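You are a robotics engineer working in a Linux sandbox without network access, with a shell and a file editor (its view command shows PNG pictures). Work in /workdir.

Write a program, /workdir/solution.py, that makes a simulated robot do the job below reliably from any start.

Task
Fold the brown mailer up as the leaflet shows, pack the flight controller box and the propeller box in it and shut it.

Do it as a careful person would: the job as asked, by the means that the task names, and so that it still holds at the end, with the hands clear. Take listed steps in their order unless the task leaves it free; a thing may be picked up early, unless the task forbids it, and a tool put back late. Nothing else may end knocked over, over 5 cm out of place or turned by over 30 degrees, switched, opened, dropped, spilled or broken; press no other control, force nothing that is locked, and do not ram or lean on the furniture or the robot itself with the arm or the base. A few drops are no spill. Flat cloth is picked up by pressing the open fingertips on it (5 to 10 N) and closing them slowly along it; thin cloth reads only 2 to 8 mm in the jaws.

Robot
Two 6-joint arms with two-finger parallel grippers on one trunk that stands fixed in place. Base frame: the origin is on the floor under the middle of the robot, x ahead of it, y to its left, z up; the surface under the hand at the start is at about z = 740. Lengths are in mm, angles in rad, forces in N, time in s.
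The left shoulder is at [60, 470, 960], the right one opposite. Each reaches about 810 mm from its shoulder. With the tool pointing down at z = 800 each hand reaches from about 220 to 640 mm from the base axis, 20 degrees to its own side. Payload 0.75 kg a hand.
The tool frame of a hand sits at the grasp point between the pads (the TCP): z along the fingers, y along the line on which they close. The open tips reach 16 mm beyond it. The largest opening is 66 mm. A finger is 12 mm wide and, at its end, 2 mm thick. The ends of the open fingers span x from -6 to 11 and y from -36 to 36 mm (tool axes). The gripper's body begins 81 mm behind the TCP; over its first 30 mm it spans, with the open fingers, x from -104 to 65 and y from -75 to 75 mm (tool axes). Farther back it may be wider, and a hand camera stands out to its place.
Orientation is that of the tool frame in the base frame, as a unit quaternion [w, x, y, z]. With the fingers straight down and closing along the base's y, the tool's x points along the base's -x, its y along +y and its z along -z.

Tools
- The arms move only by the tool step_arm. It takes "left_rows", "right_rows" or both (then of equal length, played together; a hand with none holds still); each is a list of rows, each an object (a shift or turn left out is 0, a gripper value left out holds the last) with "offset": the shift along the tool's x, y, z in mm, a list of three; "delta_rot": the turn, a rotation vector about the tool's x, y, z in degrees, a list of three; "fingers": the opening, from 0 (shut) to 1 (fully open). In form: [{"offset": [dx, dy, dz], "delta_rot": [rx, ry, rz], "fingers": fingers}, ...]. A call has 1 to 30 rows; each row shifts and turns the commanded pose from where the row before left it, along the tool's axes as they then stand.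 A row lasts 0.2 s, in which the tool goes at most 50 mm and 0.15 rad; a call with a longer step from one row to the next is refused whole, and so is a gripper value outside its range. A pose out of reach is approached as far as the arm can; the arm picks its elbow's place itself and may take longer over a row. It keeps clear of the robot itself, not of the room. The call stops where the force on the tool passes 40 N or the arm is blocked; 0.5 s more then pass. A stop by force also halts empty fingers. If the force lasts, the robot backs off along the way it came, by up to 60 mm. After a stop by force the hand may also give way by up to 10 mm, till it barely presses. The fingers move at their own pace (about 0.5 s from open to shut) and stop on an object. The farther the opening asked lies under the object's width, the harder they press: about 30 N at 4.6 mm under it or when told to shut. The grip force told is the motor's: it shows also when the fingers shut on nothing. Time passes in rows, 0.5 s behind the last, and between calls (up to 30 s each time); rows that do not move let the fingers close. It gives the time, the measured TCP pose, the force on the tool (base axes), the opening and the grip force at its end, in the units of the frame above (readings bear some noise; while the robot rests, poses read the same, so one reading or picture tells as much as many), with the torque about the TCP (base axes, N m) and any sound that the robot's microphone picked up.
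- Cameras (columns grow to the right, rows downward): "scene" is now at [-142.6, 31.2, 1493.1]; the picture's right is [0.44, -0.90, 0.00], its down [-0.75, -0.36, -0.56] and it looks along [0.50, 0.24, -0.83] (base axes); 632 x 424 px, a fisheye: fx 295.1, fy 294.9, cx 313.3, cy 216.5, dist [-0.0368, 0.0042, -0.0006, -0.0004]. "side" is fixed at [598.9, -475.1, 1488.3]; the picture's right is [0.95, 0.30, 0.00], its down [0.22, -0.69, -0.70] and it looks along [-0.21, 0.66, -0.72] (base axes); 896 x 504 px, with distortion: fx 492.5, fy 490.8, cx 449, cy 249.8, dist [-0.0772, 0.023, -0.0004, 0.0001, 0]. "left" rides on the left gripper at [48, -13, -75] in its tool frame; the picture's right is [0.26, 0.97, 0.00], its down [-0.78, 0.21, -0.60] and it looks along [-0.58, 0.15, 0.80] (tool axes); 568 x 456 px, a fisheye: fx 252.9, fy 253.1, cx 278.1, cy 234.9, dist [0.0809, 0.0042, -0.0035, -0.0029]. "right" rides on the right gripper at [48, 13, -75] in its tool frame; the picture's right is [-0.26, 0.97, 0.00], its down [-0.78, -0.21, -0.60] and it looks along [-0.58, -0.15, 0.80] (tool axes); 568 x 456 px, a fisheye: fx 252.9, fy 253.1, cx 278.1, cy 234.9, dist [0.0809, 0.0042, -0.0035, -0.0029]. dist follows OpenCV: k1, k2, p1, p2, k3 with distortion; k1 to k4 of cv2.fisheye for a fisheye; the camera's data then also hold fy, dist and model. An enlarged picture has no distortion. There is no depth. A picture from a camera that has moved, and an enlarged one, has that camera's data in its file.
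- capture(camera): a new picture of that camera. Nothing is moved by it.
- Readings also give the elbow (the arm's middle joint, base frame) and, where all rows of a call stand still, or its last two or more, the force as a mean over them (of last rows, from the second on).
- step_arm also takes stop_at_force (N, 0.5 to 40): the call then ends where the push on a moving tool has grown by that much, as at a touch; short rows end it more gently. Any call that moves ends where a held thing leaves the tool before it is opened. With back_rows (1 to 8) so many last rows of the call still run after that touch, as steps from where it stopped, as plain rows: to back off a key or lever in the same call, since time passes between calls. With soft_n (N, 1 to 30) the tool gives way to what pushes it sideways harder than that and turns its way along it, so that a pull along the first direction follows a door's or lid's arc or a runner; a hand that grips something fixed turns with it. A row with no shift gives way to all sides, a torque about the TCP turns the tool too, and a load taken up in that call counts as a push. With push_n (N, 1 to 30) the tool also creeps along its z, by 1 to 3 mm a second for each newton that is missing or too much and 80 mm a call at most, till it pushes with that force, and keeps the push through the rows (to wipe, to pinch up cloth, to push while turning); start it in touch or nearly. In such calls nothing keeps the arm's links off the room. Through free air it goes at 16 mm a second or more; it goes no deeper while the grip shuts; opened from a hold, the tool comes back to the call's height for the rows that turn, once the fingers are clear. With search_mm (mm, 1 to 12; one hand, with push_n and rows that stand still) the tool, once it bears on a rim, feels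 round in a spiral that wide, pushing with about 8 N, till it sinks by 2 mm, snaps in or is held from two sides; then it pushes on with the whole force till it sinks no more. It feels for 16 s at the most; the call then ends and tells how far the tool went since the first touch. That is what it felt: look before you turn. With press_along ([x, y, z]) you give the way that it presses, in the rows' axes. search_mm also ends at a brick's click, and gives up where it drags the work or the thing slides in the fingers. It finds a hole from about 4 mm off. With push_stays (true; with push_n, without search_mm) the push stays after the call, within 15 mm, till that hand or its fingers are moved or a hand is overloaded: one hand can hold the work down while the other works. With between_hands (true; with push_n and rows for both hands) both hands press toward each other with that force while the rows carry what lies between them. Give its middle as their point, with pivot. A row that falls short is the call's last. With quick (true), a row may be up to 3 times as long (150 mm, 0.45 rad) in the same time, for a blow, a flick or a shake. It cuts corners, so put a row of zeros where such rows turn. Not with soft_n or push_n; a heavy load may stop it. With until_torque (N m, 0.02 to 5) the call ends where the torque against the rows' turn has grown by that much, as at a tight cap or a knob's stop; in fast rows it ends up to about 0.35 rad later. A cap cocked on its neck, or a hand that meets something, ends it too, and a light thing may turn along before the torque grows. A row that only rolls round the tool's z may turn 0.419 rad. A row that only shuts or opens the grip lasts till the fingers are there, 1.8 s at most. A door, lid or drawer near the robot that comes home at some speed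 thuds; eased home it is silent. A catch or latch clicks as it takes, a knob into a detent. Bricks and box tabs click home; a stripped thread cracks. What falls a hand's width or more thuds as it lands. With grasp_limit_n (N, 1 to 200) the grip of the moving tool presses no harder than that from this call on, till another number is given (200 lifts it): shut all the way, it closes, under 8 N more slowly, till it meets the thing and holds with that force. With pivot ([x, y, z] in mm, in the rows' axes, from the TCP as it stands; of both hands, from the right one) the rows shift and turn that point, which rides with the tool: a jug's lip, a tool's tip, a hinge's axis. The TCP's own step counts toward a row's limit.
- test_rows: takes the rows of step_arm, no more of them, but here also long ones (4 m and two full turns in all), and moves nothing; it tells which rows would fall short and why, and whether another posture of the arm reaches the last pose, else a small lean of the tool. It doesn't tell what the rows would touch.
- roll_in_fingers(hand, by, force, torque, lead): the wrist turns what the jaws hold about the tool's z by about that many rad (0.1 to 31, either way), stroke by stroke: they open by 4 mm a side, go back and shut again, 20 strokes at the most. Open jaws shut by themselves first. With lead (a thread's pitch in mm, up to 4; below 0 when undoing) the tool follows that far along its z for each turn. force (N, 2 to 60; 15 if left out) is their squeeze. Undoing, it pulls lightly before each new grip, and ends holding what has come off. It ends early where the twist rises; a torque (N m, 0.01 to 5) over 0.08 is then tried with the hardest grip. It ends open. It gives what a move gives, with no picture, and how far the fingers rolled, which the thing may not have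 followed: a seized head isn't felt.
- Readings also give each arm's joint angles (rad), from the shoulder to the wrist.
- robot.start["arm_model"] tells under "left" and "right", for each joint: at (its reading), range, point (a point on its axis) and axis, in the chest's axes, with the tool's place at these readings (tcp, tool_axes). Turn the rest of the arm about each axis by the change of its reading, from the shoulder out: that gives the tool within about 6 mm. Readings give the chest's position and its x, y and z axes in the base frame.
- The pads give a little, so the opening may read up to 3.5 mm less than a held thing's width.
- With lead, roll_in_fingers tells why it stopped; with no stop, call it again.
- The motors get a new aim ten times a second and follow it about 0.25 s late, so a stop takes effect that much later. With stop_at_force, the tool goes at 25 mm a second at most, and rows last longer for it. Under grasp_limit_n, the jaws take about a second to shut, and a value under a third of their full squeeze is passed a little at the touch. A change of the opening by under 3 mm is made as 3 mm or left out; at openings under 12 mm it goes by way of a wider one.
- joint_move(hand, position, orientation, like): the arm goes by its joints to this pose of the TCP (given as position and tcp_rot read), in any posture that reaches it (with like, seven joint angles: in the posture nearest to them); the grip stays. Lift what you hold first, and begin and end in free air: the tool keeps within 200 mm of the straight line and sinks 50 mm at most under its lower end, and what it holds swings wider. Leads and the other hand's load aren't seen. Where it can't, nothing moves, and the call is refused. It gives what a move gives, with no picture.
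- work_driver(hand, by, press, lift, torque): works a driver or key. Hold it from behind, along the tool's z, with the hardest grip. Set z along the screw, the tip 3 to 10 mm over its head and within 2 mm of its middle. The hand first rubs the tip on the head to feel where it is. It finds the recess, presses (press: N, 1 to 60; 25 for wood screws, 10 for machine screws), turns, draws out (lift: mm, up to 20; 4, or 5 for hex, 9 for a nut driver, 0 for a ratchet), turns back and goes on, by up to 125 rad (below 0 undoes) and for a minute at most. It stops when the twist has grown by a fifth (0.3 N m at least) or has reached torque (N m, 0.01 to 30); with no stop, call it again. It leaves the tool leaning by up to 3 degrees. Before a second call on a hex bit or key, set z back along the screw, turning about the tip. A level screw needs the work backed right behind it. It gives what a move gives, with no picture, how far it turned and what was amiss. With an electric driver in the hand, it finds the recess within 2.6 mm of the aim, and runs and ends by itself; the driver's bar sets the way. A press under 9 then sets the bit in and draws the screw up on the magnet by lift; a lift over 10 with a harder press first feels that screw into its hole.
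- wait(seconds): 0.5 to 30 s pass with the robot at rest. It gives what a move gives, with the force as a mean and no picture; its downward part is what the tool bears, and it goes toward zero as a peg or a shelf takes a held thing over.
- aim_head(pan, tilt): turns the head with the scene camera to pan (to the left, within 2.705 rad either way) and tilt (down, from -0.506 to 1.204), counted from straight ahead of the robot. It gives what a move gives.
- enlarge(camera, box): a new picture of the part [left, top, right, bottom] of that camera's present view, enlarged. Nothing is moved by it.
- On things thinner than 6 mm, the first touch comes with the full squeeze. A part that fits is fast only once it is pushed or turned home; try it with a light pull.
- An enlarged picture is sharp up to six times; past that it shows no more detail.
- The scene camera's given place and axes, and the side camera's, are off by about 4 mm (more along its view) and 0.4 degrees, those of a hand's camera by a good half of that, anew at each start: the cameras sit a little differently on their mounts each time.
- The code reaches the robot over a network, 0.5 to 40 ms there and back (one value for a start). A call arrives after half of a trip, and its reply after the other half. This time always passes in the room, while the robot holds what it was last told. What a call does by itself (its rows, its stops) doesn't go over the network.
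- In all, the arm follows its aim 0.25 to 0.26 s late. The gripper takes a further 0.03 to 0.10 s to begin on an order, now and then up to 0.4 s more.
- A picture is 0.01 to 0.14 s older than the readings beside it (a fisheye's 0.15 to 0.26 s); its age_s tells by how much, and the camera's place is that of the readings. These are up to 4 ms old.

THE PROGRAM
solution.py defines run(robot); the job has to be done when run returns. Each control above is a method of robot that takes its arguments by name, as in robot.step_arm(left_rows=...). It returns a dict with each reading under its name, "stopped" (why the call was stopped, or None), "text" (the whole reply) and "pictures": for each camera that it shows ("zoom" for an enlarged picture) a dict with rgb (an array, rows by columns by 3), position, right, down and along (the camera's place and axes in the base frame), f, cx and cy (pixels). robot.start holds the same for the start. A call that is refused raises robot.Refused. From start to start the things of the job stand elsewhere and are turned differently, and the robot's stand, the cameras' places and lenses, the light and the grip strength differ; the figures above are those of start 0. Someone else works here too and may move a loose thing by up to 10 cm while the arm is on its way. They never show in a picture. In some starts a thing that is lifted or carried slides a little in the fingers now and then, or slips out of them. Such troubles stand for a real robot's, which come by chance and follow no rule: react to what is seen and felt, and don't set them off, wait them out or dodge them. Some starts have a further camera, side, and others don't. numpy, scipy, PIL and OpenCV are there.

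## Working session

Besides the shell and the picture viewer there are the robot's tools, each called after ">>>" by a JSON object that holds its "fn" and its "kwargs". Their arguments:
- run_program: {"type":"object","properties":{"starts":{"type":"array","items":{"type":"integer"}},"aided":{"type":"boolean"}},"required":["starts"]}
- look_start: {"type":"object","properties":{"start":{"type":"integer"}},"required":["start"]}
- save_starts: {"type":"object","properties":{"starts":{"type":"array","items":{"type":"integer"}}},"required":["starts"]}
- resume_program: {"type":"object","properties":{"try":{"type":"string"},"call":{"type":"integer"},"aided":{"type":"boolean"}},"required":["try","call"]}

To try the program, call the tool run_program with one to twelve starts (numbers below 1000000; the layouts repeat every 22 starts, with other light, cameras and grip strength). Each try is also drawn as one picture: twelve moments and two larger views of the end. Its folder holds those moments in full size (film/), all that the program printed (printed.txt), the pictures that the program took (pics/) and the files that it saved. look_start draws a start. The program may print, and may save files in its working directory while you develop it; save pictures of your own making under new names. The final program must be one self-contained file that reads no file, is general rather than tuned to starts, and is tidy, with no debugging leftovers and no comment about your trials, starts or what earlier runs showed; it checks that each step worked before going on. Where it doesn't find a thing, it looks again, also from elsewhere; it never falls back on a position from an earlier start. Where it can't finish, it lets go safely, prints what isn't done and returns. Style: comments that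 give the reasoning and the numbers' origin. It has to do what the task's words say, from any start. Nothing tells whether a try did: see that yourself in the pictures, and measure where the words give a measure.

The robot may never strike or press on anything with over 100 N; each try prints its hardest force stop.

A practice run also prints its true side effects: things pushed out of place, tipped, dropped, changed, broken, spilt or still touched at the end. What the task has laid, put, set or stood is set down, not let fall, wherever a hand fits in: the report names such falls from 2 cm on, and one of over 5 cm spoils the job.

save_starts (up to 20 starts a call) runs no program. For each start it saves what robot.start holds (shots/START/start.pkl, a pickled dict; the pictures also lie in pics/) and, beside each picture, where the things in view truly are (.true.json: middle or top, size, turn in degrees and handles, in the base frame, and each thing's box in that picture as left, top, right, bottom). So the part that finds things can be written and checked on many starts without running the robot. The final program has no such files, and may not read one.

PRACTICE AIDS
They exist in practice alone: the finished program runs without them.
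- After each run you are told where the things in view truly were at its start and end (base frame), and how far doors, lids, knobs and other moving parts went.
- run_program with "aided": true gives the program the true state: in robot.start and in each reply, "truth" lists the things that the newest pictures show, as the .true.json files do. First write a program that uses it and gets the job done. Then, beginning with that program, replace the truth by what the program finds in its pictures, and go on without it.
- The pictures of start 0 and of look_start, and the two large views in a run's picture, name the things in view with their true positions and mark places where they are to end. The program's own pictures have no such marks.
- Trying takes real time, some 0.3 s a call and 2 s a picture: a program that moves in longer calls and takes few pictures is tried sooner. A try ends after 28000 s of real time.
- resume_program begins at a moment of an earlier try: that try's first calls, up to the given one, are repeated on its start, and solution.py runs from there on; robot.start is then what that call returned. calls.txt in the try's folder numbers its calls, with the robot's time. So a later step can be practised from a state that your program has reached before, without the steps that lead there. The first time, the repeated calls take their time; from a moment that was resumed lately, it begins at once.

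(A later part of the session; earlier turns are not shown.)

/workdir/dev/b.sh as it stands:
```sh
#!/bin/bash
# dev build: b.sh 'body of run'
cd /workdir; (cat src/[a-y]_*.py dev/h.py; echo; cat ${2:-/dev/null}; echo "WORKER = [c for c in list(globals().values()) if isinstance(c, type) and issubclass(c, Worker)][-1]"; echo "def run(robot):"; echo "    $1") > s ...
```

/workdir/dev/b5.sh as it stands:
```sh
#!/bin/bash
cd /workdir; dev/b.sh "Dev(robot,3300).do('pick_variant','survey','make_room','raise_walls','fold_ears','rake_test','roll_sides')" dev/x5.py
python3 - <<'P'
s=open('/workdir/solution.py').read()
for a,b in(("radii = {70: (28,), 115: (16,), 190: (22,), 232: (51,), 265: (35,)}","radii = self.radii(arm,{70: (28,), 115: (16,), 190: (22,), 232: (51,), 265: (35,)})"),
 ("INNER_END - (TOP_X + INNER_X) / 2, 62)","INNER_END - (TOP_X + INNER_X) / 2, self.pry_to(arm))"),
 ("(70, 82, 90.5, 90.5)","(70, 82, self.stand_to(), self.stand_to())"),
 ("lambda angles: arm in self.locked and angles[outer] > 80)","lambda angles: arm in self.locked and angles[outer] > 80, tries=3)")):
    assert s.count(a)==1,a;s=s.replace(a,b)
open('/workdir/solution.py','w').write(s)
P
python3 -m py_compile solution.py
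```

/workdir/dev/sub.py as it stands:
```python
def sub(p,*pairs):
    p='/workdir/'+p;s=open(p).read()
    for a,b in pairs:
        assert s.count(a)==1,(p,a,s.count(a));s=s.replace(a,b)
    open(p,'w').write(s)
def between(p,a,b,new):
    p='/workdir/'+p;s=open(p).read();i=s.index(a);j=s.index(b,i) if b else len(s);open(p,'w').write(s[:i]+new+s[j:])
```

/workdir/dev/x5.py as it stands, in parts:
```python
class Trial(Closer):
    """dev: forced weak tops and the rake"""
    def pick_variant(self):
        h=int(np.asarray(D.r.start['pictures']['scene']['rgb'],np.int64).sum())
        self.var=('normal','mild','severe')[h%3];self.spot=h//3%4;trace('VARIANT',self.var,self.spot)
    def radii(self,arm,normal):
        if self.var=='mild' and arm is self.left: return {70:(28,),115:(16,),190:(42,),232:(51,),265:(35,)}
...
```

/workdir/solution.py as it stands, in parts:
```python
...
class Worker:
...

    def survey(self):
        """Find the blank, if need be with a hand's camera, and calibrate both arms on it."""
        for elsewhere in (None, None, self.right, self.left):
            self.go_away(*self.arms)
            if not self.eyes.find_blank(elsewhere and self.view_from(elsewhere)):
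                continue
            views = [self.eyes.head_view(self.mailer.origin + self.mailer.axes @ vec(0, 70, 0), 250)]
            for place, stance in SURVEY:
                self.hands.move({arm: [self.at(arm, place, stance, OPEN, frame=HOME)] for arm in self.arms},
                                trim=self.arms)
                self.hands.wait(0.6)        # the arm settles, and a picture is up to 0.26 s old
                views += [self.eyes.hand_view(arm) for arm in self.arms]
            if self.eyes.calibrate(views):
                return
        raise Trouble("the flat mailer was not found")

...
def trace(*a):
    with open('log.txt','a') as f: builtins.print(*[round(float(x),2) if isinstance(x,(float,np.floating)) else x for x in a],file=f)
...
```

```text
truly, at the start (base frame, mm): brown mailer middle [407.0, 248.0, 741.0], turned -168.0 degrees; flight controller box middle [350.0, -111.0, 749.0], turned -147.0 degrees; brown mailer inside top [407.0, 244.0, 743.0], turned -168.0 degrees; propeller box middle [356.0, 465.0, 749.0], turned -125.0 degrees; brown mailer right lid wing middle [341.0, 55.0, 741.0], turned to 0.0 degrees (shut 90.0, open 0.0); brown mailer right back ear middle [313.0, 139.0, 741.0], turned to 0.0 degrees (shut 90.0, open 0.0); brown mailer lid middle [444.0, 78.0, 741.0], turned to -0.0 degrees (shut 90.0, open 0.0); brown mailer front wall middle [388.0, 334.0, 741.0], turned to 0.0 degrees (shut 90.0, open 0.0); brown mailer tuck flap middle [462.0, -3.0, 741.0], turned to -0.0 degrees (shut 90.0, open 0.0); brown mailer right wall top middle [250.0, 214.0, 741.0], turned to 0.0 degrees (shut 90.0, open 0.0); brown mailer right inner wall middle [217.0, 207.0, 741.0], turned to 0.0 degrees (shut 90.0, open 0.0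); brown mailer right outer wall middle [284.0, 221.0, 741.0], turned to -0.0 degrees (shut 90.0, open 0.0); brown mailer back wall middle [426.0, 162.0, 741.0], turned to -0.0 degrees (shut 90.0, open 0.0); brown mailer right front ear middle [276.0, 308.0, 741.0], turned to -0.0 degrees (shut 90.0, open 0.0); brown mailer left front ear middle [500.0, 358.0, 741.0], turned to -0.0 degrees (shut 90.0, open 0.0); brown mailer left outer wall middle [529.0, 275.0, 741.0], turned to -0.0 degrees (shut 90.0, open 0.0)
truly, at the end (base frame, mm): brown mailer middle [407.0, 248.0, 741.0], turned -168.0 degrees; flight controller box middle [350.0, -111.0, 749.0], turned -147.0 degrees; brown mailer inside top [407.0, 244.0, 743.0], turned -168.0 degrees; propeller box middle [356.0, 465.0, 749.0], turned -125.0 degrees; brown mailer right lid wing middle [341.0, 55.0, 741.0], turned to 0.0 degrees (shut 90.0, open 0.0); brown mailer right back ear middle [313.0, 139.0, 741.0], turned to 0.0 degrees (shut 90.0, open 0.0); brown mailer lid middle [444.0, 78.0, 741.0], turned to -0.0 degrees (shut 90.0, open 0.0); brown mailer front wall middle [388.0, 334.0, 741.0], turned to 0.0 degrees (shut 90.0, open 0.0); brown mailer tuck flap middle [462.0, -3.0, 741.0], turned to -0.0 degrees (shut 90.0, open 0.0); brown mailer right wall top middle [250.0, 214.0, 741.0], turned to 0.0 degrees (shut 90.0, open 0.0); brown mailer right inner wall middle [217.0, 207.0, 741.0], turned to 0.0 degrees (shut 90.0, open 0.0); brown mailer right outer wall middle [284.0, 221.0, 741.0], turned to -0.0 degrees (shut 90.0, open 0.0); brown mailer back wall middle [426.0, 162.0, 741.0], turned to -0.0 degrees (shut 90.0, open 0.0); brown mailer right front ear middle [276.0, 308.0, 741.0],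 turned to -0.0 degrees (shut 90.0, open 0.0); brown mailer left front ear middle [500.0, 358.0, 741.0], turned to -0.0 degrees (shut 90.0, open 0.0); brown mailer left outer wall middle [529.0, 275.0, 741.0], turned to -0.0 degrees (shut 90.0, open 0.0)
truly, parts that move: brown mailer right lid wing turns from 90 (shut) to 0 (open) degrees: 0 at the start, 0 to 0 on the way, 0 at the end; brown mailer right back ear turns from 90 (shut) to 0 (open) degrees: 0 at the start, 0 to 0 on the way, 0 at the end; brown mailer lid turns from 90 (shut) to 0 (open) degrees: -0 at the start, -0 to -0 on the way, -0 at the end; brown mailer front wall turns from 90 (shut) to 0 (open) degrees: 0 at the start, 0 to 0 on the way, 0 at the end; brown mailer tuck flap turns from 90 (shut) to 0 (open) degrees: -0 at the start, -0 to -0 on the way, -0 at the end; brown mailer right wall top turns from 90 (shut) to 0 (open) degrees: 0 at the start, 0 to 0 on the way, 0 at the end; brown mailer right inner wall turns from 90 (shut) to 0 (open) degrees: 0 at the start, 0 to 0 on the way, 0 at the end; brown mailer right outer wall turns from 90 (shut) to 0 (open) degrees: -0 at the start, -0 to -0 on the way, -0 at the end
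Traceback (most recent call last):
  File "solution.py", line 1838, in do
    (getattr(s.F,f) if isinstance(f,str) else f)();s.stage(f if isinstance(f,str) else f.__name__)
                                                   ~~~~~~~^^^^^^^^^^^^^^^^^^^^^^^^^^^^^^^^^^^^^^^^
  File "solution.py", line 1811, in stage
    pickle.dump(dict(n=s.r.n,reading=s.H.reading,left=s.H.left.__dict__,right=s.H.right.__dict__,side=s.side,locked=[a.name for a in s.F.locked],short=s.F.short,wide=s.E.wide.picture,mailer=(*m.origin[:2],m.heading,m.angles),
                                                                                                                                                                                                ^^^^^^^^
AttributeError: 'NoneType' object has no attribute 'origin'

During handling of the above exception, another exception occurred:

Traceback (most recent call last):
  File "solution.py", line 1880, in run
    Dev(robot,3300).do('pick_variant','survey','make_room','raise_walls','fold_ears','rake_test','roll_sides')
    ~~~~~~~~~~~~~~~~~~^^^^^^^^^^^^^^^^^^^^^^^^^^^^^^^^^^^^^^^^^^^^^^^^^^^^^^^^^^^^^^^^^^^^^^^^^^^^^^^^^^^^^^^^
  File "solution.py", line 1840, in do
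    trace(traceback.format_exc(limit=-4));s.check('ERR')
                                          ~~~~~~~^^^^^^^
  File "solution.py", line 1815, in check
    v=s.E.head_view(s.E.mailer.origin+s.E.mailer.axes@vec(0,20,z),half);M,ang,other=s.r.truth();ims=[v.picture['rgb']]
                    ^^^^^^^^^^^^^^^^^
AttributeError: 'NoneType' object has no attribute 'origin'

start 307: the program crashed; ended at 3 s after 3 calls; force stops 0; side effects: none; picture: runs/059_start307/film.png
truly, at the start (base frame, mm): brown mailer middle [344.0, 130.0, 741.0], turned -83.0 degrees; flight controller box middle [377.0, -171.0, 749.0], turned -123.0 degrees; brown mailer inside top [348.0, 130.0, 743.0], turned -83.0 degrees; propeller box middle [488.0, 363.0, 749.0], turned 87.0 degrees; brown mailer right inner wall middle [367.0, -63.0, 741.0], turned to 0.0 degrees (shut 90.0, open 0.0); brown mailer right wall top middle [363.0, -29.0, 741.0], turned to 0.0 degrees (shut 90.0, open 0.0); brown mailer right outer wall middle [359.0, 6.0, 741.0], turned to -0.0 degrees (shut 90.0, open 0.0); brown mailer right front ear middle [272.0, 5.0, 741.0], turned to -0.0 degrees (shut 90.0, open 0.0); brown mailer right back ear middle [444.0, 26.0, 741.0], turned to 0.0 degrees (shut 90.0, open 0.0); brown mailer left back ear middle [417.0, 254.0, 741.0], turned to 0.0 degrees (shut 90.0, open 0.0); brown mailer left inner wall middle [321.0, 322.0, 741.0], turned to 0.0 degrees (shut 90.0, open 0.0); brown mailer left lid wing middle [505.0, 255.0, 741.0], turned to 0.0 degrees (shut 90.0, open 0.0); brown mailer left wall top middle [325.0, 288.0, 741.0], turned to 0.0 degrees (shut 90.0, open 0.0); brown mailer left outer wall middle [329.0, 254.0, 741.0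], turned to -0.0 degrees (shut 90.0, open 0.0); small white pack middle [328.0, -243.0, 749.0], turned -86.0 degrees; brown mailer front wall middle [257.0, 119.0, 741.0], turned to 0.0 degrees (shut 90.0, open 0.0)
truly, at the end (base frame, mm): brown mailer middle [344.0, 130.0, 741.0], turned -83.0 degrees; flight controller box middle [377.0, -171.0, 749.0], turned -123.0 degrees; brown mailer inside top [348.0, 130.0, 743.0], turned -83.0 degrees; propeller box middle [488.0, 363.0, 749.0], turned 87.0 degrees; brown mailer right inner wall middle [367.0, -63.0, 741.0], turned to 0.0 degrees (shut 90.0, open 0.0); brown mailer right wall top middle [363.0, -29.0, 741.0], turned to 0.0 degrees (shut 90.0, open 0.0); brown mailer right outer wall middle [359.0, 6.0, 741.0], turned to -0.0 degrees (shut 90.0, open 0.0); brown mailer right front ear middle [272.0, 5.0, 741.0], turned to -0.0 degrees (shut 90.0, open 0.0); brown mailer right back ear middle [444.0, 26.0, 741.0], turned to 0.0 degrees (shut 90.0, open 0.0); brown mailer left back ear middle [417.0, 254.0, 741.0], turned to 0.0 degrees (shut 90.0, open 0.0); brown mailer left inner wall middle [321.0, 322.0, 741.0], turned to 0.0 degrees (shut 90.0, open 0.0); brown mailer left lid wing middle [505.0, 255.0, 741.0], turned to 0.0 degrees (shut 90.0, open 0.0); brown mailer left wall top middle [325.0, 288.0, 741.0], turned to 0.0 degrees (shut 90.0, open 0.0); brown mailer left outer wall middle [329.0, 254.0, 741.0], turned to -0.0 degrees (shut 90.0, open 0.0); small white pack middle [328.0, -243.0, 749.0], turned -86.0 degrees; brown mailer front wall middle [257.0, 119.0, 741.0], turned to 0.0 degrees (shut 90.0, open 0.0)
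truly, parts that move: brown mailer right inner wall turns from 90 (shut) to 0 (open) degrees: 0 at the start, 0 to 0 on the way, 0 at the end; brown mailer right wall top turns from 90 (shut) to 0 (open) degrees: 0 at the start, 0 to 0 on the way, 0 at the end; brown mailer right outer wall turns from 90 (shut) to 0 (open) degrees: -0 at the start, -0 to -0 on the way, -0 at the end; brown mailer right front ear turns from 90 (shut) to 0 (open) degrees: -0 at the start, -0 to -0 on the way, -0 at the end; brown mailer right back ear turns from 90 (shut) to 0 (open) degrees: 0 at the start, 0 to 0 on the way, 0 at the end; brown mailer left back ear turns from 90 (shut) to 0 (open) degrees: 0 at the start, 0 to 0 on the way, 0 at the end; brown mailer left inner wall turns from 90 (shut) to 0 (open) degrees: 0 at the start, 0 to 0 on the way, 0 at the end; brown mailer left lid wing turns from 90 (shut) to 0 (open) degrees: 0 at the start, 0 to 0 on the way, 0 at the end
Traceback (most recent call last):
  File "solution.py", line 1838, in do
    (getattr(s.F,f) if isinstance(f,str) else f)();s.stage(f if isinstance(f,str) else f.__name__)
                                                   ~~~~~~~^^^^^^^^^^^^^^^^^^^^^^^^^^^^^^^^^^^^^^^^
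  File "solution.py", line 1811, in stage
    pickle.dump(dict(n=s.r.n,reading=s.H.reading,left=s.H.left.__dict__,right=s.H.right.__dict__,side=s.side,locked=[a.name for a in s.F.locked],short=s.F.short,wide=s.E.wide.picture,mailer=(*m.origin[:2],m.heading,m.angles),
                                                                                                                                                                                                ^^^^^^^^
AttributeError: 'NoneType' object has no attribute 'origin'

During handling of the above exception, another exception occurred:

Traceback (most recent call last):
  File "solution.py", line 1880, in run
    Dev(robot,3300).do('pick_variant','survey','make_room','raise_walls','fold_ears','rake_test','roll_sides')
    ~~~~~~~~~~~~~~~~~~^^^^^^^^^^^^^^^^^^^^^^^^^^^^^^^^^^^^^^^^^^^^^^^^^^^^^^^^^^^^^^^^^^^^^^^^^^^^^^^^^^^^^^^^
  File "solution.py", line 1840, in do
    trace(traceback.format_exc(limit=-4));s.check('ERR')
                                          ~~~~~~~^^^^^^^
  File "solution.py", line 1815, in check
    v=s.E.head_view(s.E.mailer.origin+s.E.mailer.axes@vec(0,20,z),half);M,ang,other=s.r.truth();ims=[v.picture['rgb']]
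                    ^^^^^^^^^^^^^^^^^
AttributeError: 'NoneType' object has no attribute 'origin'

start 308: the program crashed; ended at 3 s after 3 calls; force stops 0; side effects: none; picture: runs/059_start308/film.png
truly, at the start (base frame, mm): brown mailer middle [330.0, 68.0, 741.0], turned -88.0 degrees; flight controller box middle [538.0, -115.0, 749.0], turned 69.0 degrees; brown mailer inside top [334.0, 69.0, 743.0], turned -88.0 degrees; propeller box middle [361.0, 431.0, 749.0], turned -167.0 degrees; brown mailer left inner wall middle [321.0, 262.0, 741.0], turned to 0.0 degrees (shut 90.0, open 0.0); brown mailer right wall top middle [336.0, -91.0, 741.0], turned to 0.0 degrees (shut 90.0, open 0.0); brown mailer right outer wall middle [335.0, -56.0, 741.0], turned to -0.0 degrees (shut 90.0, open 0.0); brown mailer left wall top middle [323.0, 228.0, 741.0], turned to 0.0 degrees (shut 90.0, open 0.0); brown mailer left back ear middle [411.0, 187.0, 741.0], turned to 0.0 degrees (shut 90.0, open 0.0); brown mailer right inner wall middle [338.0, -126.0, 741.0], turned to 0.0 degrees (shut 90.0, open 0.0); brown mailer right back ear middle [421.0, -43.0, 741.0], turned to 0.0 degrees (shut 90.0, open 0.0); brown mailer left outer wall middle [324.0, 193.0, 741.0], turned to -0.0 degrees (shut 90.0, open 0.0); brown mailer right front ear middle [248.0, -50.0, 741.0], turned to -0.0 degrees (shut 90.0, open 0.0); brown mailer left lid wing middle [500.0, 181.0, 741.0], turned to 0.0 degrees (shut 90.0, open 0.0); small white pack middle [378.0, -243.0, 749.0], turned -86.0 degrees; small blue pack middle [298.0, -243.0, 749.0], turned -88.0 degrees
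truly, at the end (base frame, mm): brown mailer middle [330.0, 68.0, 741.0], turned -88.0 degrees; flight controller box middle [538.0, -115.0, 749.0], turned 69.0 degrees; brown mailer inside top [334.0, 69.0, 743.0], turned -88.0 degrees; propeller box middle [361.0, 431.0, 749.0], turned -167.0 degrees; brown mailer left inner wall middle [321.0, 262.0, 741.0], turned to 0.0 degrees (shut 90.0, open 0.0); brown mailer right wall top middle [336.0, -91.0, 741.0], turned to 0.0 degrees (shut 90.0, open 0.0); brown mailer right outer wall middle [335.0, -56.0, 741.0], turned to -0.0 degrees (shut 90.0, open 0.0); brown mailer left wall top middle [323.0, 228.0, 741.0], turned to 0.0 degrees (shut 90.0, open 0.0); brown mailer left back ear middle [411.0, 187.0, 741.0], turned to 0.0 degrees (shut 90.0, open 0.0); brown mailer right inner wall middle [338.0, -126.0, 741.0], turned to 0.0 degrees (shut 90.0, open 0.0); brown mailer right back ear middle [421.0, -43.0, 741.0], turned to 0.0 degrees (shut 90.0, open 0.0); brown mailer left outer wall middle [324.0, 193.0, 741.0], turned to -0.0 degrees (shut 90.0, open 0.0); brown mailer right front ear middle [248.0, -50.0, 741.0], turned to -0.0 degrees (shut 90.0, open 0.0); brown mailer left lid wing middle [500.0, 181.0, 741.0], turned to 0.0 degrees (shut 90.0, open 0.0); small white pack middle [378.0, -243.0, 749.0], turned -86.0 degrees; small blue pack middle [298.0, -243.0, 749.0], turned -88.0 degrees
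truly, parts that move: brown mailer left inner wall turns from 90 (shut) to 0 (open) degrees: 0 at the start, 0 to 0 on the way, 0 at the end; brown mailer right wall top turns from 90 (shut) to 0 (open) degrees: 0 at the start, 0 to 0 on the way, 0 at the end; brown mailer right outer wall turns from 90 (shut) to 0 (open) degrees: -0 at the start, -0 to -0 on the way, -0 at the end; brown mailer left wall top turns from 90 (shut) to 0 (open) degrees: 0 at the start, 0 to 0 on the way, 0 at the end; brown mailer left back ear turns from 90 (shut) to 0 (open) degrees: 0 at the start, 0 to 0 on the way, 0 at the end; brown mailer right inner wall turns from 90 (shut) to 0 (open) degrees: 0 at the start, 0 to 0 on the way, 0 at the end; brown mailer right back ear turns from 90 (shut) to 0 (open) degrees: 0 at the start, 0 to 0 on the way, 0 at the end; brown mailer left outer wall turns from 90 (shut) to 0 (open) degrees: -0 at the start, -0 to -0 on the way, -0 at the end
Traceback (most recent call last):
  File "solution.py", line 1838, in do
    (getattr(s.F,f) if isinstance(f,str) else f)();s.stage(f if isinstance(f,str) else f.__name__)
                                                   ~~~~~~~^^^^^^^^^^^^^^^^^^^^^^^^^^^^^^^^^^^^^^^^
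  File "solution.py", line 1811, in stage
    pickle.dump(dict(n=s.r.n,reading=s.H.reading,left=s.H.left.__dict__,right=s.H.right.__dict__,side=s.side,locked=[a.name for a in s.F.locked],short=s.F.short,wide=s.E.wide.picture,mailer=(*m.origin[:2],m.heading,m.angles),
                                                                                                                                                                                                ^^^^^^^^
AttributeError: 'NoneType' object has no attribute 'origin'

During handling of the above exception, another exception occurred:

Traceback (most recent call last):
  File "solution.py", line 1880, in run
    Dev(robot,3300).do('pick_variant','survey','make_room','raise_walls','fold_ears','rake_test','roll_sides')
    ~~~~~~~~~~~~~~~~~~^^^^^^^^^^^^^^^^^^^^^^^^^^^^^^^^^^^^^^^^^^^^^^^^^^^^^^^^^^^^^^^^^^^^^^^^^^^^^^^^^^^^^^^^
  File "solution.py", line 1840, in do
    trace(traceback.format_exc(limit=-4));s.check('ERR')
                                          ~~~~~~~^^^^^^^
  File "solution.py", line 1815, in check
    v=s.E.head_view(s.E.mailer.origin+s.E.mailer.axes@vec(0,20,z),half);M,ang,other=s.r.truth();ims=[v.picture['rgb']]
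                    ^^^^^^^^^^^^^^^^^
AttributeError: 'NoneType' object has no attribute 'origin'

start 309: the program crashed; ended at 3 s after 3 calls; force stops 0; side effects: none; picture: runs/059_start309/film.png
truly, at the start (base frame, mm): brown mailer middle [405.0, 91.0, 741.0], turned -28.0 degrees; flight controller box middle [396.0, -130.0, 749.0], turned 136.0 degrees; brown mailer inside top [407.0, 95.0, 743.0], turned -28.0 degrees; propeller box middle [309.0, 434.0, 749.0], turned 49.0 degrees; brown mailer left lid wing middle [393.0, 295.0, 741.0], turned to 0.0 degrees (shut 90.0, open 0.0); brown mailer left back ear middle [344.0, 221.0, 741.0], turned to 0.0 degrees (shut 90.0, open 0.0); brown mailer front wall middle [365.0, 14.0, 741.0], turned to 0.0 degrees (shut 90.0, open 0.0); brown mailer lid middle [486.0, 246.0, 741.0], turned to -0.0 degrees (shut 90.0, open 0.0); brown mailer tuck flap middle [525.0, 319.0, 741.0], turned to -0.0 degrees (shut 90.0, open 0.0); brown mailer right front ear middle [467.0, -39.0, 741.0], turned to -0.0 degrees (shut 90.0, open 0.0); brown mailer back wall middle [446.0, 169.0, 741.0], turned to -0.0 degrees (shut 90.0, open 0.0); brown mailer left wall top middle [264.0, 165.0, 741.0], turned to 0.0 degrees (shut 90.0, open 0.0); brown mailer left outer wall middle [295.0, 149.0, 741.0], turned to -0.0 degrees (shut 90.0, open 0.0); brown mailer left front ear middle [263.0, 68.0, 741.0], turned to -0.0 degrees (shut 90.0, open 0.0); brown mailer left inner wall middle [233.0, 181.0, 741.0], turned to 0.0 degrees (shut 90.0, open 0.0); brown mailer right outer wall middle [516.0, 33.0, 741.0], turned to -0.0 degrees (shut 90.0, open 0.0)
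truly, at the end (base frame, mm): brown mailer middle [405.0, 91.0, 741.0], turned -28.0 degrees; flight controller box middle [396.0, -130.0, 749.0], turned 136.0 degrees; brown mailer inside top [407.0, 95.0, 743.0], turned -28.0 degrees; propeller box middle [309.0, 434.0, 749.0], turned 49.0 degrees; brown mailer left lid wing middle [393.0, 295.0, 741.0], turned to 0.0 degrees (shut 90.0, open 0.0); brown mailer left back ear middle [344.0, 221.0, 741.0], turned to 0.0 degrees (shut 90.0, open 0.0); brown mailer front wall middle [365.0, 14.0, 741.0], turned to 0.0 degrees (shut 90.0, open 0.0); brown mailer lid middle [486.0, 246.0, 741.0], turned to -0.0 degrees (shut 90.0, open 0.0); brown mailer tuck flap middle [525.0, 319.0, 741.0], turned to -0.0 degrees (shut 90.0, open 0.0); brown mailer right front ear middle [467.0, -39.0, 741.0], turned to -0.0 degrees (shut 90.0, open 0.0); brown mailer back wall middle [446.0, 169.0, 741.0], turned to -0.0 degrees (shut 90.0, open 0.0); brown mailer left wall top middle [264.0, 165.0, 741.0], turned to 0.0 degrees (shut 90.0, open 0.0); brown mailer left outer wall middle [295.0, 149.0, 741.0], turned to -0.0 degrees (shut 90.0, open 0.0); brown mailer left front ear middle [263.0, 68.0, 741.0], turned to -0.0 degrees (shut 90.0, open 0.0); brown mailer left inner wall middle [233.0, 181.0, 741.0], turned to 0.0 degrees (shut 90.0, open 0.0); brown mailer right outer wall middle [516.0, 33.0, 741.0], turned to -0.0 degrees (shut 90.0, open 0.0)
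truly, parts that move: brown mailer left lid wing turns from 90 (shut) to 0 (open) degrees: 0 at the start, 0 to 0 on the way, 0 at the end; brown mailer left back ear turns from 90 (shut) to 0 (open) degrees: 0 at the start, 0 to 0 on the way, 0 at the end; brown mailer front wall turns from 90 (shut) to 0 (open) degrees: 0 at the start, 0 to 0 on the way, 0 at the end; brown mailer lid turns from 90 (shut) to 0 (open) degrees: -0 at the start, -0 to -0 on the way, -0 at the end; brown mailer tuck flap turns from 90 (shut) to 0 (open) degrees: -0 at the start, -0 to -0 on the way, -0 at the end; brown mailer right front ear turns from 90 (shut) to 0 (open) degrees: -0 at the start, -0 to -0 on the way, -0 at the end; brown mailer back wall turns from 90 (shut) to 0 (open) degrees: -0 at the start, -0 to -0 on the way, -0 at the end; brown mailer left wall top turns from 90 (shut) to 0 (open) degrees: 0 at the start, 0 to 0 on the way, 0 at the end
Traceback (most recent call last):
  File "solution.py", line 1838, in do
    (getattr(s.F,f) if isinstance(f,str) else f)();s.stage(f if isinstance(f,str) else f.__name__)
                                                   ~~~~~~~^^^^^^^^^^^^^^^^^^^^^^^^^^^^^^^^^^^^^^^^
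  File "solution.py", line 1811, in stage
    pickle.dump(dict(n=s.r.n,reading=s.H.reading,left=s.H.left.__dict__,right=s.H.right.__dict__,side=s.side,locked=[a.name for a in s.F.locked],short=s.F.short,wide=s.E.wide.picture,mailer=(*m.origin[:2],m.heading,m.angles),
                                                                                                                                                                                                ^^^^^^^^
AttributeError: 'NoneType' object has no attribute 'origin'

During handling of the above exception, another exception occurred:

Traceback (most recent call last):
  File "solution.py", line 1880, in run
    Dev(robot,3300).do('pick_variant','survey','make_room','raise_walls','fold_ears','rake_test','roll_sides')
    ~~~~~~~~~~~~~~~~~~^^^^^^^^^^^^^^^^^^^^^^^^^^^^^^^^^^^^^^^^^^^^^^^^^^^^^^^^^^^^^^^^^^^^^^^^^^^^^^^^^^^^^^^^
  File "solution.py", line 1840, in do
    trace(traceback.format_exc(limit=-4));s.check('ERR')
                                          ~~~~~~~^^^^^^^
  File "solution.py", line 1815, in check
    v=s.E.head_view(s.E.mailer.origin+s.E.mailer.axes@vec(0,20,z),half);M,ang,other=s.r.truth();ims=[v.picture['rgb']]
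                    ^^^^^^^^^^^^^^^^^
AttributeError: 'NoneType' object has no attribute 'origin'

start 310: the program crashed; ended at 3 s after 3 calls; force stops 0; side effects: none; picture: runs/059_start310/film.png
truly, at the start (base frame, mm): brown mailer middle [376.0, 186.0, 741.0], turned -94.0 degrees; flight controller box middle [406.0, -139.0, 749.0], turned 172.0 degrees; brown mailer inside top [380.0, 186.0, 743.0], turned -94.0 degrees; propeller box middle [543.0, 394.0, 749.0], turned -69.0 degrees; brown mailer left inner wall middle [391.0, 380.0, 741.0], turned to 0.0 degrees (shut 90.0, open 0.0); brown mailer left wall top middle [388.0, 346.0, 741.0], turned to 0.0 degrees (shut 90.0, open 0.0); brown mailer left outer wall middle [385.0, 311.0, 741.0], turned to -0.0 degrees (shut 90.0, open 0.0); brown mailer left front ear middle [298.0, 308.0, 741.0], turned to -0.0 degrees (shut 90.0, open 0.0); brown mailer left back ear middle [471.0, 294.0, 741.0], turned to 0.0 degrees (shut 90.0, open 0.0); brown mailer right inner wall middle [361.0, -7.0, 741.0], turned to 0.0 degrees (shut 90.0, open 0.0); brown mailer right wall top middle [363.0, 27.0, 741.0], turned to 0.0 degrees (shut 90.0, open 0.0); brown mailer right front ear middle [280.0, 79.0, 741.0], turned to -0.0 degrees (shut 90.0, open 0.0); brown mailer right outer wall middle [366.0, 62.0, 741.0], turned to -0.0 degrees (shut 90.0, open 0.0); brown mailer front wall middle [288.0, 193.0, 741.0], turned to 0.0 degrees (shut 90.0, open 0.0); brown mailer left lid wing middle [558.0, 278.0, 741.0], turned to 0.0 degrees (shut 90.0, open 0.0); brown mailer back wall middle [464.0, 180.0, 741.0], turned to -0.0 degrees (shut 90.0, open 0.0)
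truly, at the end (base frame, mm): brown mailer middle [376.0, 186.0, 741.0], turned -94.0 degrees; flight controller box middle [406.0, -139.0, 749.0], turned 172.0 degrees; brown mailer inside top [380.0, 186.0, 743.0], turned -94.0 degrees; propeller box middle [543.0, 394.0, 749.0], turned -69.0 degrees; brown mailer left inner wall middle [391.0, 380.0, 741.0], turned to 0.0 degrees (shut 90.0, open 0.0); brown mailer left wall top middle [388.0, 346.0, 741.0], turned to 0.0 degrees (shut 90.0, open 0.0); brown mailer left outer wall middle [385.0, 311.0, 741.0], turned to -0.0 degrees (shut 90.0, open 0.0); brown mailer left front ear middle [298.0, 308.0, 741.0], turned to -0.0 degrees (shut 90.0, open 0.0); brown mailer left back ear middle [471.0, 294.0, 741.0], turned to 0.0 degrees (shut 90.0, open 0.0); brown mailer right inner wall middle [361.0, -7.0, 741.0], turned to 0.0 degrees (shut 90.0, open 0.0); brown mailer right wall top middle [363.0, 27.0, 741.0], turned to 0.0 degrees (shut 90.0, open 0.0); brown mailer right front ear middle [280.0, 79.0, 741.0], turned to -0.0 degrees (shut 90.0, open 0.0); brown mailer right outer wall middle [366.0, 62.0, 741.0], turned to -0.0 degrees (shut 90.0, open 0.0); brown mailer front wall middle [288.0, 193.0, 741.0], turned to 0.0 degrees (shut 90.0, open 0.0); brown mailer left lid wing middle [558.0, 278.0, 741.0], turned to 0.0 degrees (shut 90.0, open 0.0); brown mailer back wall middle [464.0, 180.0, 741.0], turned to -0.0 degrees (shut 90.0, open 0.0)
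truly, parts that move: brown mailer left inner wall turns from 90 (shut) to 0 (open) degrees: 0 at the start, 0 to 0 on the way, 0 at the end; brown mailer left wall top turns from 90 (shut) to 0 (open) degrees: 0 at the start, 0 to 0 on the way, 0 at the end; brown mailer left outer wall turns from 90 (shut) to 0 (open) degrees: -0 at the start, -0 to -0 on the way, -0 at the end; brown mailer left front ear turns from 90 (shut) to 0 (open) degrees: -0 at the start, -0 to -0 on the way, -0 at the end; brown mailer left back ear turns from 90 (shut) to 0 (open) degrees: 0 at the start, 0 to 0 on the way, 0 at the end; brown mailer right inner wall turns from 90 (shut) to 0 (open) degrees: 0 at the start, 0 to 0 on the way, 0 at the end; brown mailer right wall top turns from 90 (shut) to 0 (open) degrees: 0 at the start, 0 to 0 on the way, 0 at the end; brown mailer right front ear turns from 90 (shut) to 0 (open) degrees: -0 at the start, -0 to -0 on the way, -0 at the end
Traceback (most recent call last):
  File "solution.py", line 1838, in do
    (getattr(s.F,f) if isinstance(f,str) else f)();s.stage(f if isinstance(f,str) else f.__name__)
                                                   ~~~~~~~^^^^^^^^^^^^^^^^^^^^^^^^^^^^^^^^^^^^^^^^
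  File "solution.py", line 1811, in stage
    pickle.dump(dict(n=s.r.n,reading=s.H.reading,left=s.H.left.__dict__,right=s.H.right.__dict__,side=s.side,locked=[a.name for a in s.F.locked],short=s.F.short,wide=s.E.wide.picture,mailer=(*m.origin[:2],m.heading,m.angles),
                                                                                                                                                                                                ^^^^^^^^
AttributeError: 'NoneType' object has no attribute 'origin'

During handling of the above exception, another exception occurred:

Traceback (most recent call last):
  File "solution.py", line 1880, in run
    Dev(robot,3300).do('pick_variant','survey','make_room','raise_walls','fold_ears','rake_test','roll_sides')
    ~~~~~~~~~~~~~~~~~~^^^^^^^^^^^^^^^^^^^^^^^^^^^^^^^^^^^^^^^^^^^^^^^^^^^^^^^^^^^^^^^^^^^^^^^^^^^^^^^^^^^^^^^^
  File "solution.py", line 1840, in do
    trace(traceback.format_exc(limit=-4));s.check('ERR')
                                          ~~~~~~~^^^^^^^
  File "solution.py", line 1815, in check
    v=s.E.head_view(s.E.mailer.origin+s.E.mailer.axes@vec(0,20,z),half);M,ang,other=s.r.truth();ims=[v.picture['rgb']]
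                    ^^^^^^^^^^^^^^^^^
AttributeError: 'NoneType' object has no attribute 'origin'

start 311: the program crashed; ended at 3 s after 3 calls; force stops 0; side effects: none; picture: runs/059_start311/film.png
truly, at the start (base frame, mm): brown mailer middle [392.0, 135.0, 741.0], turned -87.0 degrees; flight controller box middle [451.0, -175.0, 749.0], turned -166.0 degrees; brown mailer inside top [396.0, 135.0, 743.0], turned -87.0 degrees; propeller box middle [396.0, 494.0, 749.0], turned 2.0 degrees; brown mailer left inner wall middle [384.0, 329.0, 741.0], turned to 0.0 degrees (shut 90.0, open 0.0); brown mailer left wall top middle [385.0, 295.0, 741.0], turned to 0.0 degrees (shut 90.0, open 0.0); brown mailer right inner wall middle [401.0, -59.0, 741.0], turned to 0.0 degrees (shut 90.0, open 0.0); brown mailer right wall top middle [399.0, -25.0, 741.0], turned to 0.0 degrees (shut 90.0, open 0.0); brown mailer left outer wall middle [387.0, 260.0, 741.0], turned to -0.0 degrees (shut 90.0, open 0.0); brown mailer left back ear middle [474.0, 254.0, 741.0], turned to 0.0 degrees (shut 90.0, open 0.0); brown mailer right front ear middle [311.0, 16.0, 741.0], turned to -0.0 degrees (shut 90.0, open 0.0); brown mailer right outer wall middle [398.0, 10.0, 741.0], turned to -0.0 degrees (shut 90.0, open 0.0); brown mailer left lid wing middle [562.0, 248.0, 741.0], turned to 0.0 degrees (shut 90.0, open 0.0); brown mailer left front ear middle [300.0, 246.0, 741.0], turned to -0.0 degrees (shut 90.0, open 0.0); brown mailer right back ear middle [484.0, 24.0, 741.0], turned to 0.0 degrees (shut 90.0, open 0.0); small white pack middle [378.0, -243.0, 749.0], turned -86.0 degrees
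truly, at the end (base frame, mm): brown mailer middle [392.0, 135.0, 741.0], turned -87.0 degrees; flight controller box middle [451.0, -175.0, 749.0], turned -166.0 degrees; brown mailer inside top [396.0, 135.0, 743.0], turned -87.0 degrees; propeller box middle [396.0, 494.0, 749.0], turned 2.0 degrees; brown mailer left inner wall middle [384.0, 329.0, 741.0], turned to 0.0 degrees (shut 90.0, open 0.0); brown mailer left wall top middle [385.0, 295.0, 741.0], turned to 0.0 degrees (shut 90.0, open 0.0); brown mailer right inner wall middle [401.0, -59.0, 741.0], turned to 0.0 degrees (shut 90.0, open 0.0); brown mailer right wall top middle [399.0, -25.0, 741.0], turned to 0.0 degrees (shut 90.0, open 0.0); brown mailer left outer wall middle [387.0, 260.0, 741.0], turned to -0.0 degrees (shut 90.0, open 0.0); brown mailer left back ear middle [474.0, 254.0, 741.0], turned to 0.0 degrees (shut 90.0, open 0.0); brown mailer right front ear middle [311.0, 16.0, 741.0], turned to -0.0 degrees (shut 90.0, open 0.0); brown mailer right outer wall middle [398.0, 10.0, 741.0], turned to -0.0 degrees (shut 90.0, open 0.0); brown mailer left lid wing middle [562.0, 248.0, 741.0], turned to 0.0 degrees (shut 90.0, open 0.0); brown mailer left front ear middle [300.0, 246.0, 741.0], turned to -0.0 degrees (shut 90.0, open 0.0); brown mailer right back ear middle [484.0, 24.0, 741.0], turned to 0.0 degrees (shut 90.0, open 0.0); small white pack middle [378.0, -243.0, 749.0], turned -86.0 degrees
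truly, parts that move: brown mailer left inner wall turns from 90 (shut) to 0 (open) degrees: 0 at the start, 0 to 0 on the way, 0 at the end; brown mailer left wall top turns from 90 (shut) to 0 (open) degrees: 0 at the start, 0 to 0 on the way, 0 at the end; brown mailer right inner wall turns from 90 (shut) to 0 (open) degrees: 0 at the start, 0 to 0 on the way, 0 at the end; brown mailer right wall top turns from 90 (shut) to 0 (open) degrees: 0 at the start, 0 to 0 on the way, 0 at the end; brown mailer left outer wall turns from 90 (shut) to 0 (open) degrees: -0 at the start, -0 to -0 on the way, -0 at the end; brown mailer left back ear turns from 90 (shut) to 0 (open) degrees: 0 at the start, 0 to 0 on the way, 0 at the end; brown mailer right front ear turns from 90 (shut) to 0 (open) degrees: -0 at the start, -0 to -0 on the way, -0 at the end; brown mailer right outer wall turns from 90 (shut) to 0 (open) degrees: -0 at the start, -0 to -0 on the way, -0 at the end
Traceback (most recent call last):
  File "solution.py", line 1838, in do
    (getattr(s.F,f) if isinstance(f,str) else f)();s.stage(f if isinstance(f,str) else f.__name__)
                                                   ~~~~~~~^^^^^^^^^^^^^^^^^^^^^^^^^^^^^^^^^^^^^^^^
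  File "solution.py", line 1811, in stage
    pickle.dump(dict(n=s.r.n,reading=s.H.reading,left=s.H.left.__dict__,right=s.H.right.__dict__,side=s.side,locked=[a.name for a in s.F.locked],short=s.F.short,wide=s.E.wide.picture,mailer=(*m.origin[:2],m.heading,m.angles),
                                                                                                                                                                                                ^^^^^^^^
AttributeError: 'NoneType' object has no attribute 'origin'

During handling of the above exception, another exception occurred:

Traceback (most recent call last):
  File "solution.py", line 1880, in run
    Dev(robot,3300).do('pick_variant','survey','make_room','raise_walls','fold_ears','rake_test','roll_sides')
    ~~~~~~~~~~~~~~~~~~^^^^^^^^^^^^^^^^^^^^^^^^^^^^^^^^^^^^^^^^^^^^^^^^^^^^^^^^^^^^^^^^^^^^^^^^^^^^^^^^^^^^^^^^
  File "solution.py", line 1840, in do
    trace(traceback.format_exc(limit=-4));s.check('ERR')
                                          ~~~~~~~^^^^^^^
  File "solution.py", line 1815, in check
    v=s.E.head_view(s.E.mailer.origin+s.E.mailer.axes@vec(0,20,z),half);M,ang,other=s.r.truth();ims=[v.picture['rgb']]
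                    ^^^^^^^^^^^^^^^^^
AttributeError: 'NoneType' object has no attribute 'origin'
```

```bash
cd /workdir && python3 - <<'E'
import sys;sys.path.insert(0,'dev')
from sub import *
sub('dev/x5.py',("    def pick_variant(self):\n","    def survey(self):\n"),("trace('VARIANT',self.var,self.spot)\n","trace('VARIANT',self.var,self.spot);super().survey()\n"))
sub('dev/b5.sh',("'pick_variant',",""))
E
dev/b5.sh; grep -h VARIANT runs/059_*/log.txt | tr '\n' ';'; tail -32 solution.py | cut -c1-150; rm -rf runs/059_*
```

```text
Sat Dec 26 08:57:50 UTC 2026
VARIANT normal 3;VARIANT mild 2;VARIANT mild 1;VARIANT severe 1;VARIANT severe 0;VARIANT severe 0;VARIANT normal 2;VARIANT mild 2;VARIANT mild 3;VARIANT severe 1;VARIANT mild 3;VARIANT normal 2;
def angle(name):
    v=D.E.head_view(D.E.mailer.origin+D.E.mailer.axes@(PANELS[name].pivot*1.3+vec(0,PANELS[name].outline[:,1].mean(),0)),60);return D.r.truth()[1].get

def keep(rgb):
    cv2.imwrite(f'chk{D.k:03d}.png',cv2.resize(np.ascontiguousarray(rgb[...,::-1]),(420,420),interpolation=cv2.INTER_AREA));D.k+=1

class Trial(Closer):
    """dev: forced weak tops and the rake"""
    def survey(self):
        h=int(np.asarray(D.r.start['pictures']['scene']['rgb'],np.int64).sum())
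        self.var=('normal','mild','severe')[h%3];self.spot=h//3%4;trace('VARIANT',self.var,self.spot);super().survey()
    def radii(self,arm,normal):
        if self.var=='mild' and arm is self.left: return {70:(28,),115:(16,),190:(42,),232:(51,),265:(35,)}
        if self.var=='severe' and arm is self.right: return {70:(36,),130:(24,),190:(22,),232:(51,),265:(35,)}
        return normal
    def pry_to(self,arm): return 80 if self.var=='severe' and arm is self.right else 62
    def stand_to(self): return 93 if self.var=='mild' else 90.5
    def rake_test(self):
        arm,goal=((self.right,(490,-111)),(self.right,(510,-60)),(self.left,(500,235)),(self.right,(480,-90)))[self.spot]
        box=self.boxes[arm]
        try:
            self.seek(arm);trace('RAKE out',box.place,goal);self.rake(arm,vec(*goal,758));self.seek(arm);D.check('out');trace('box',box.place,box.head
            for _ in range(2):
                if not self.parked(arm):
                    self.rake(arm);self.seek(arm);D.check('back');trace('box',box.place,box.heading,{k:v for k,v in D.r.truth()[2].get(box.name,{}).it
                    break
        except Snag as e: trace('RAKE snag',e);self.draw_back()
        self.look();self.move_box(arm);trace('RAKE done')
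WORKER = [c for c in list(globals().values()) if isinstance(c, type) and issubclass(c, Worker)][-1]
def run(robot):
    Dev(robot,3300).do('survey','make_room','raise_walls','fold_ears','rake_test','roll_sides')
```

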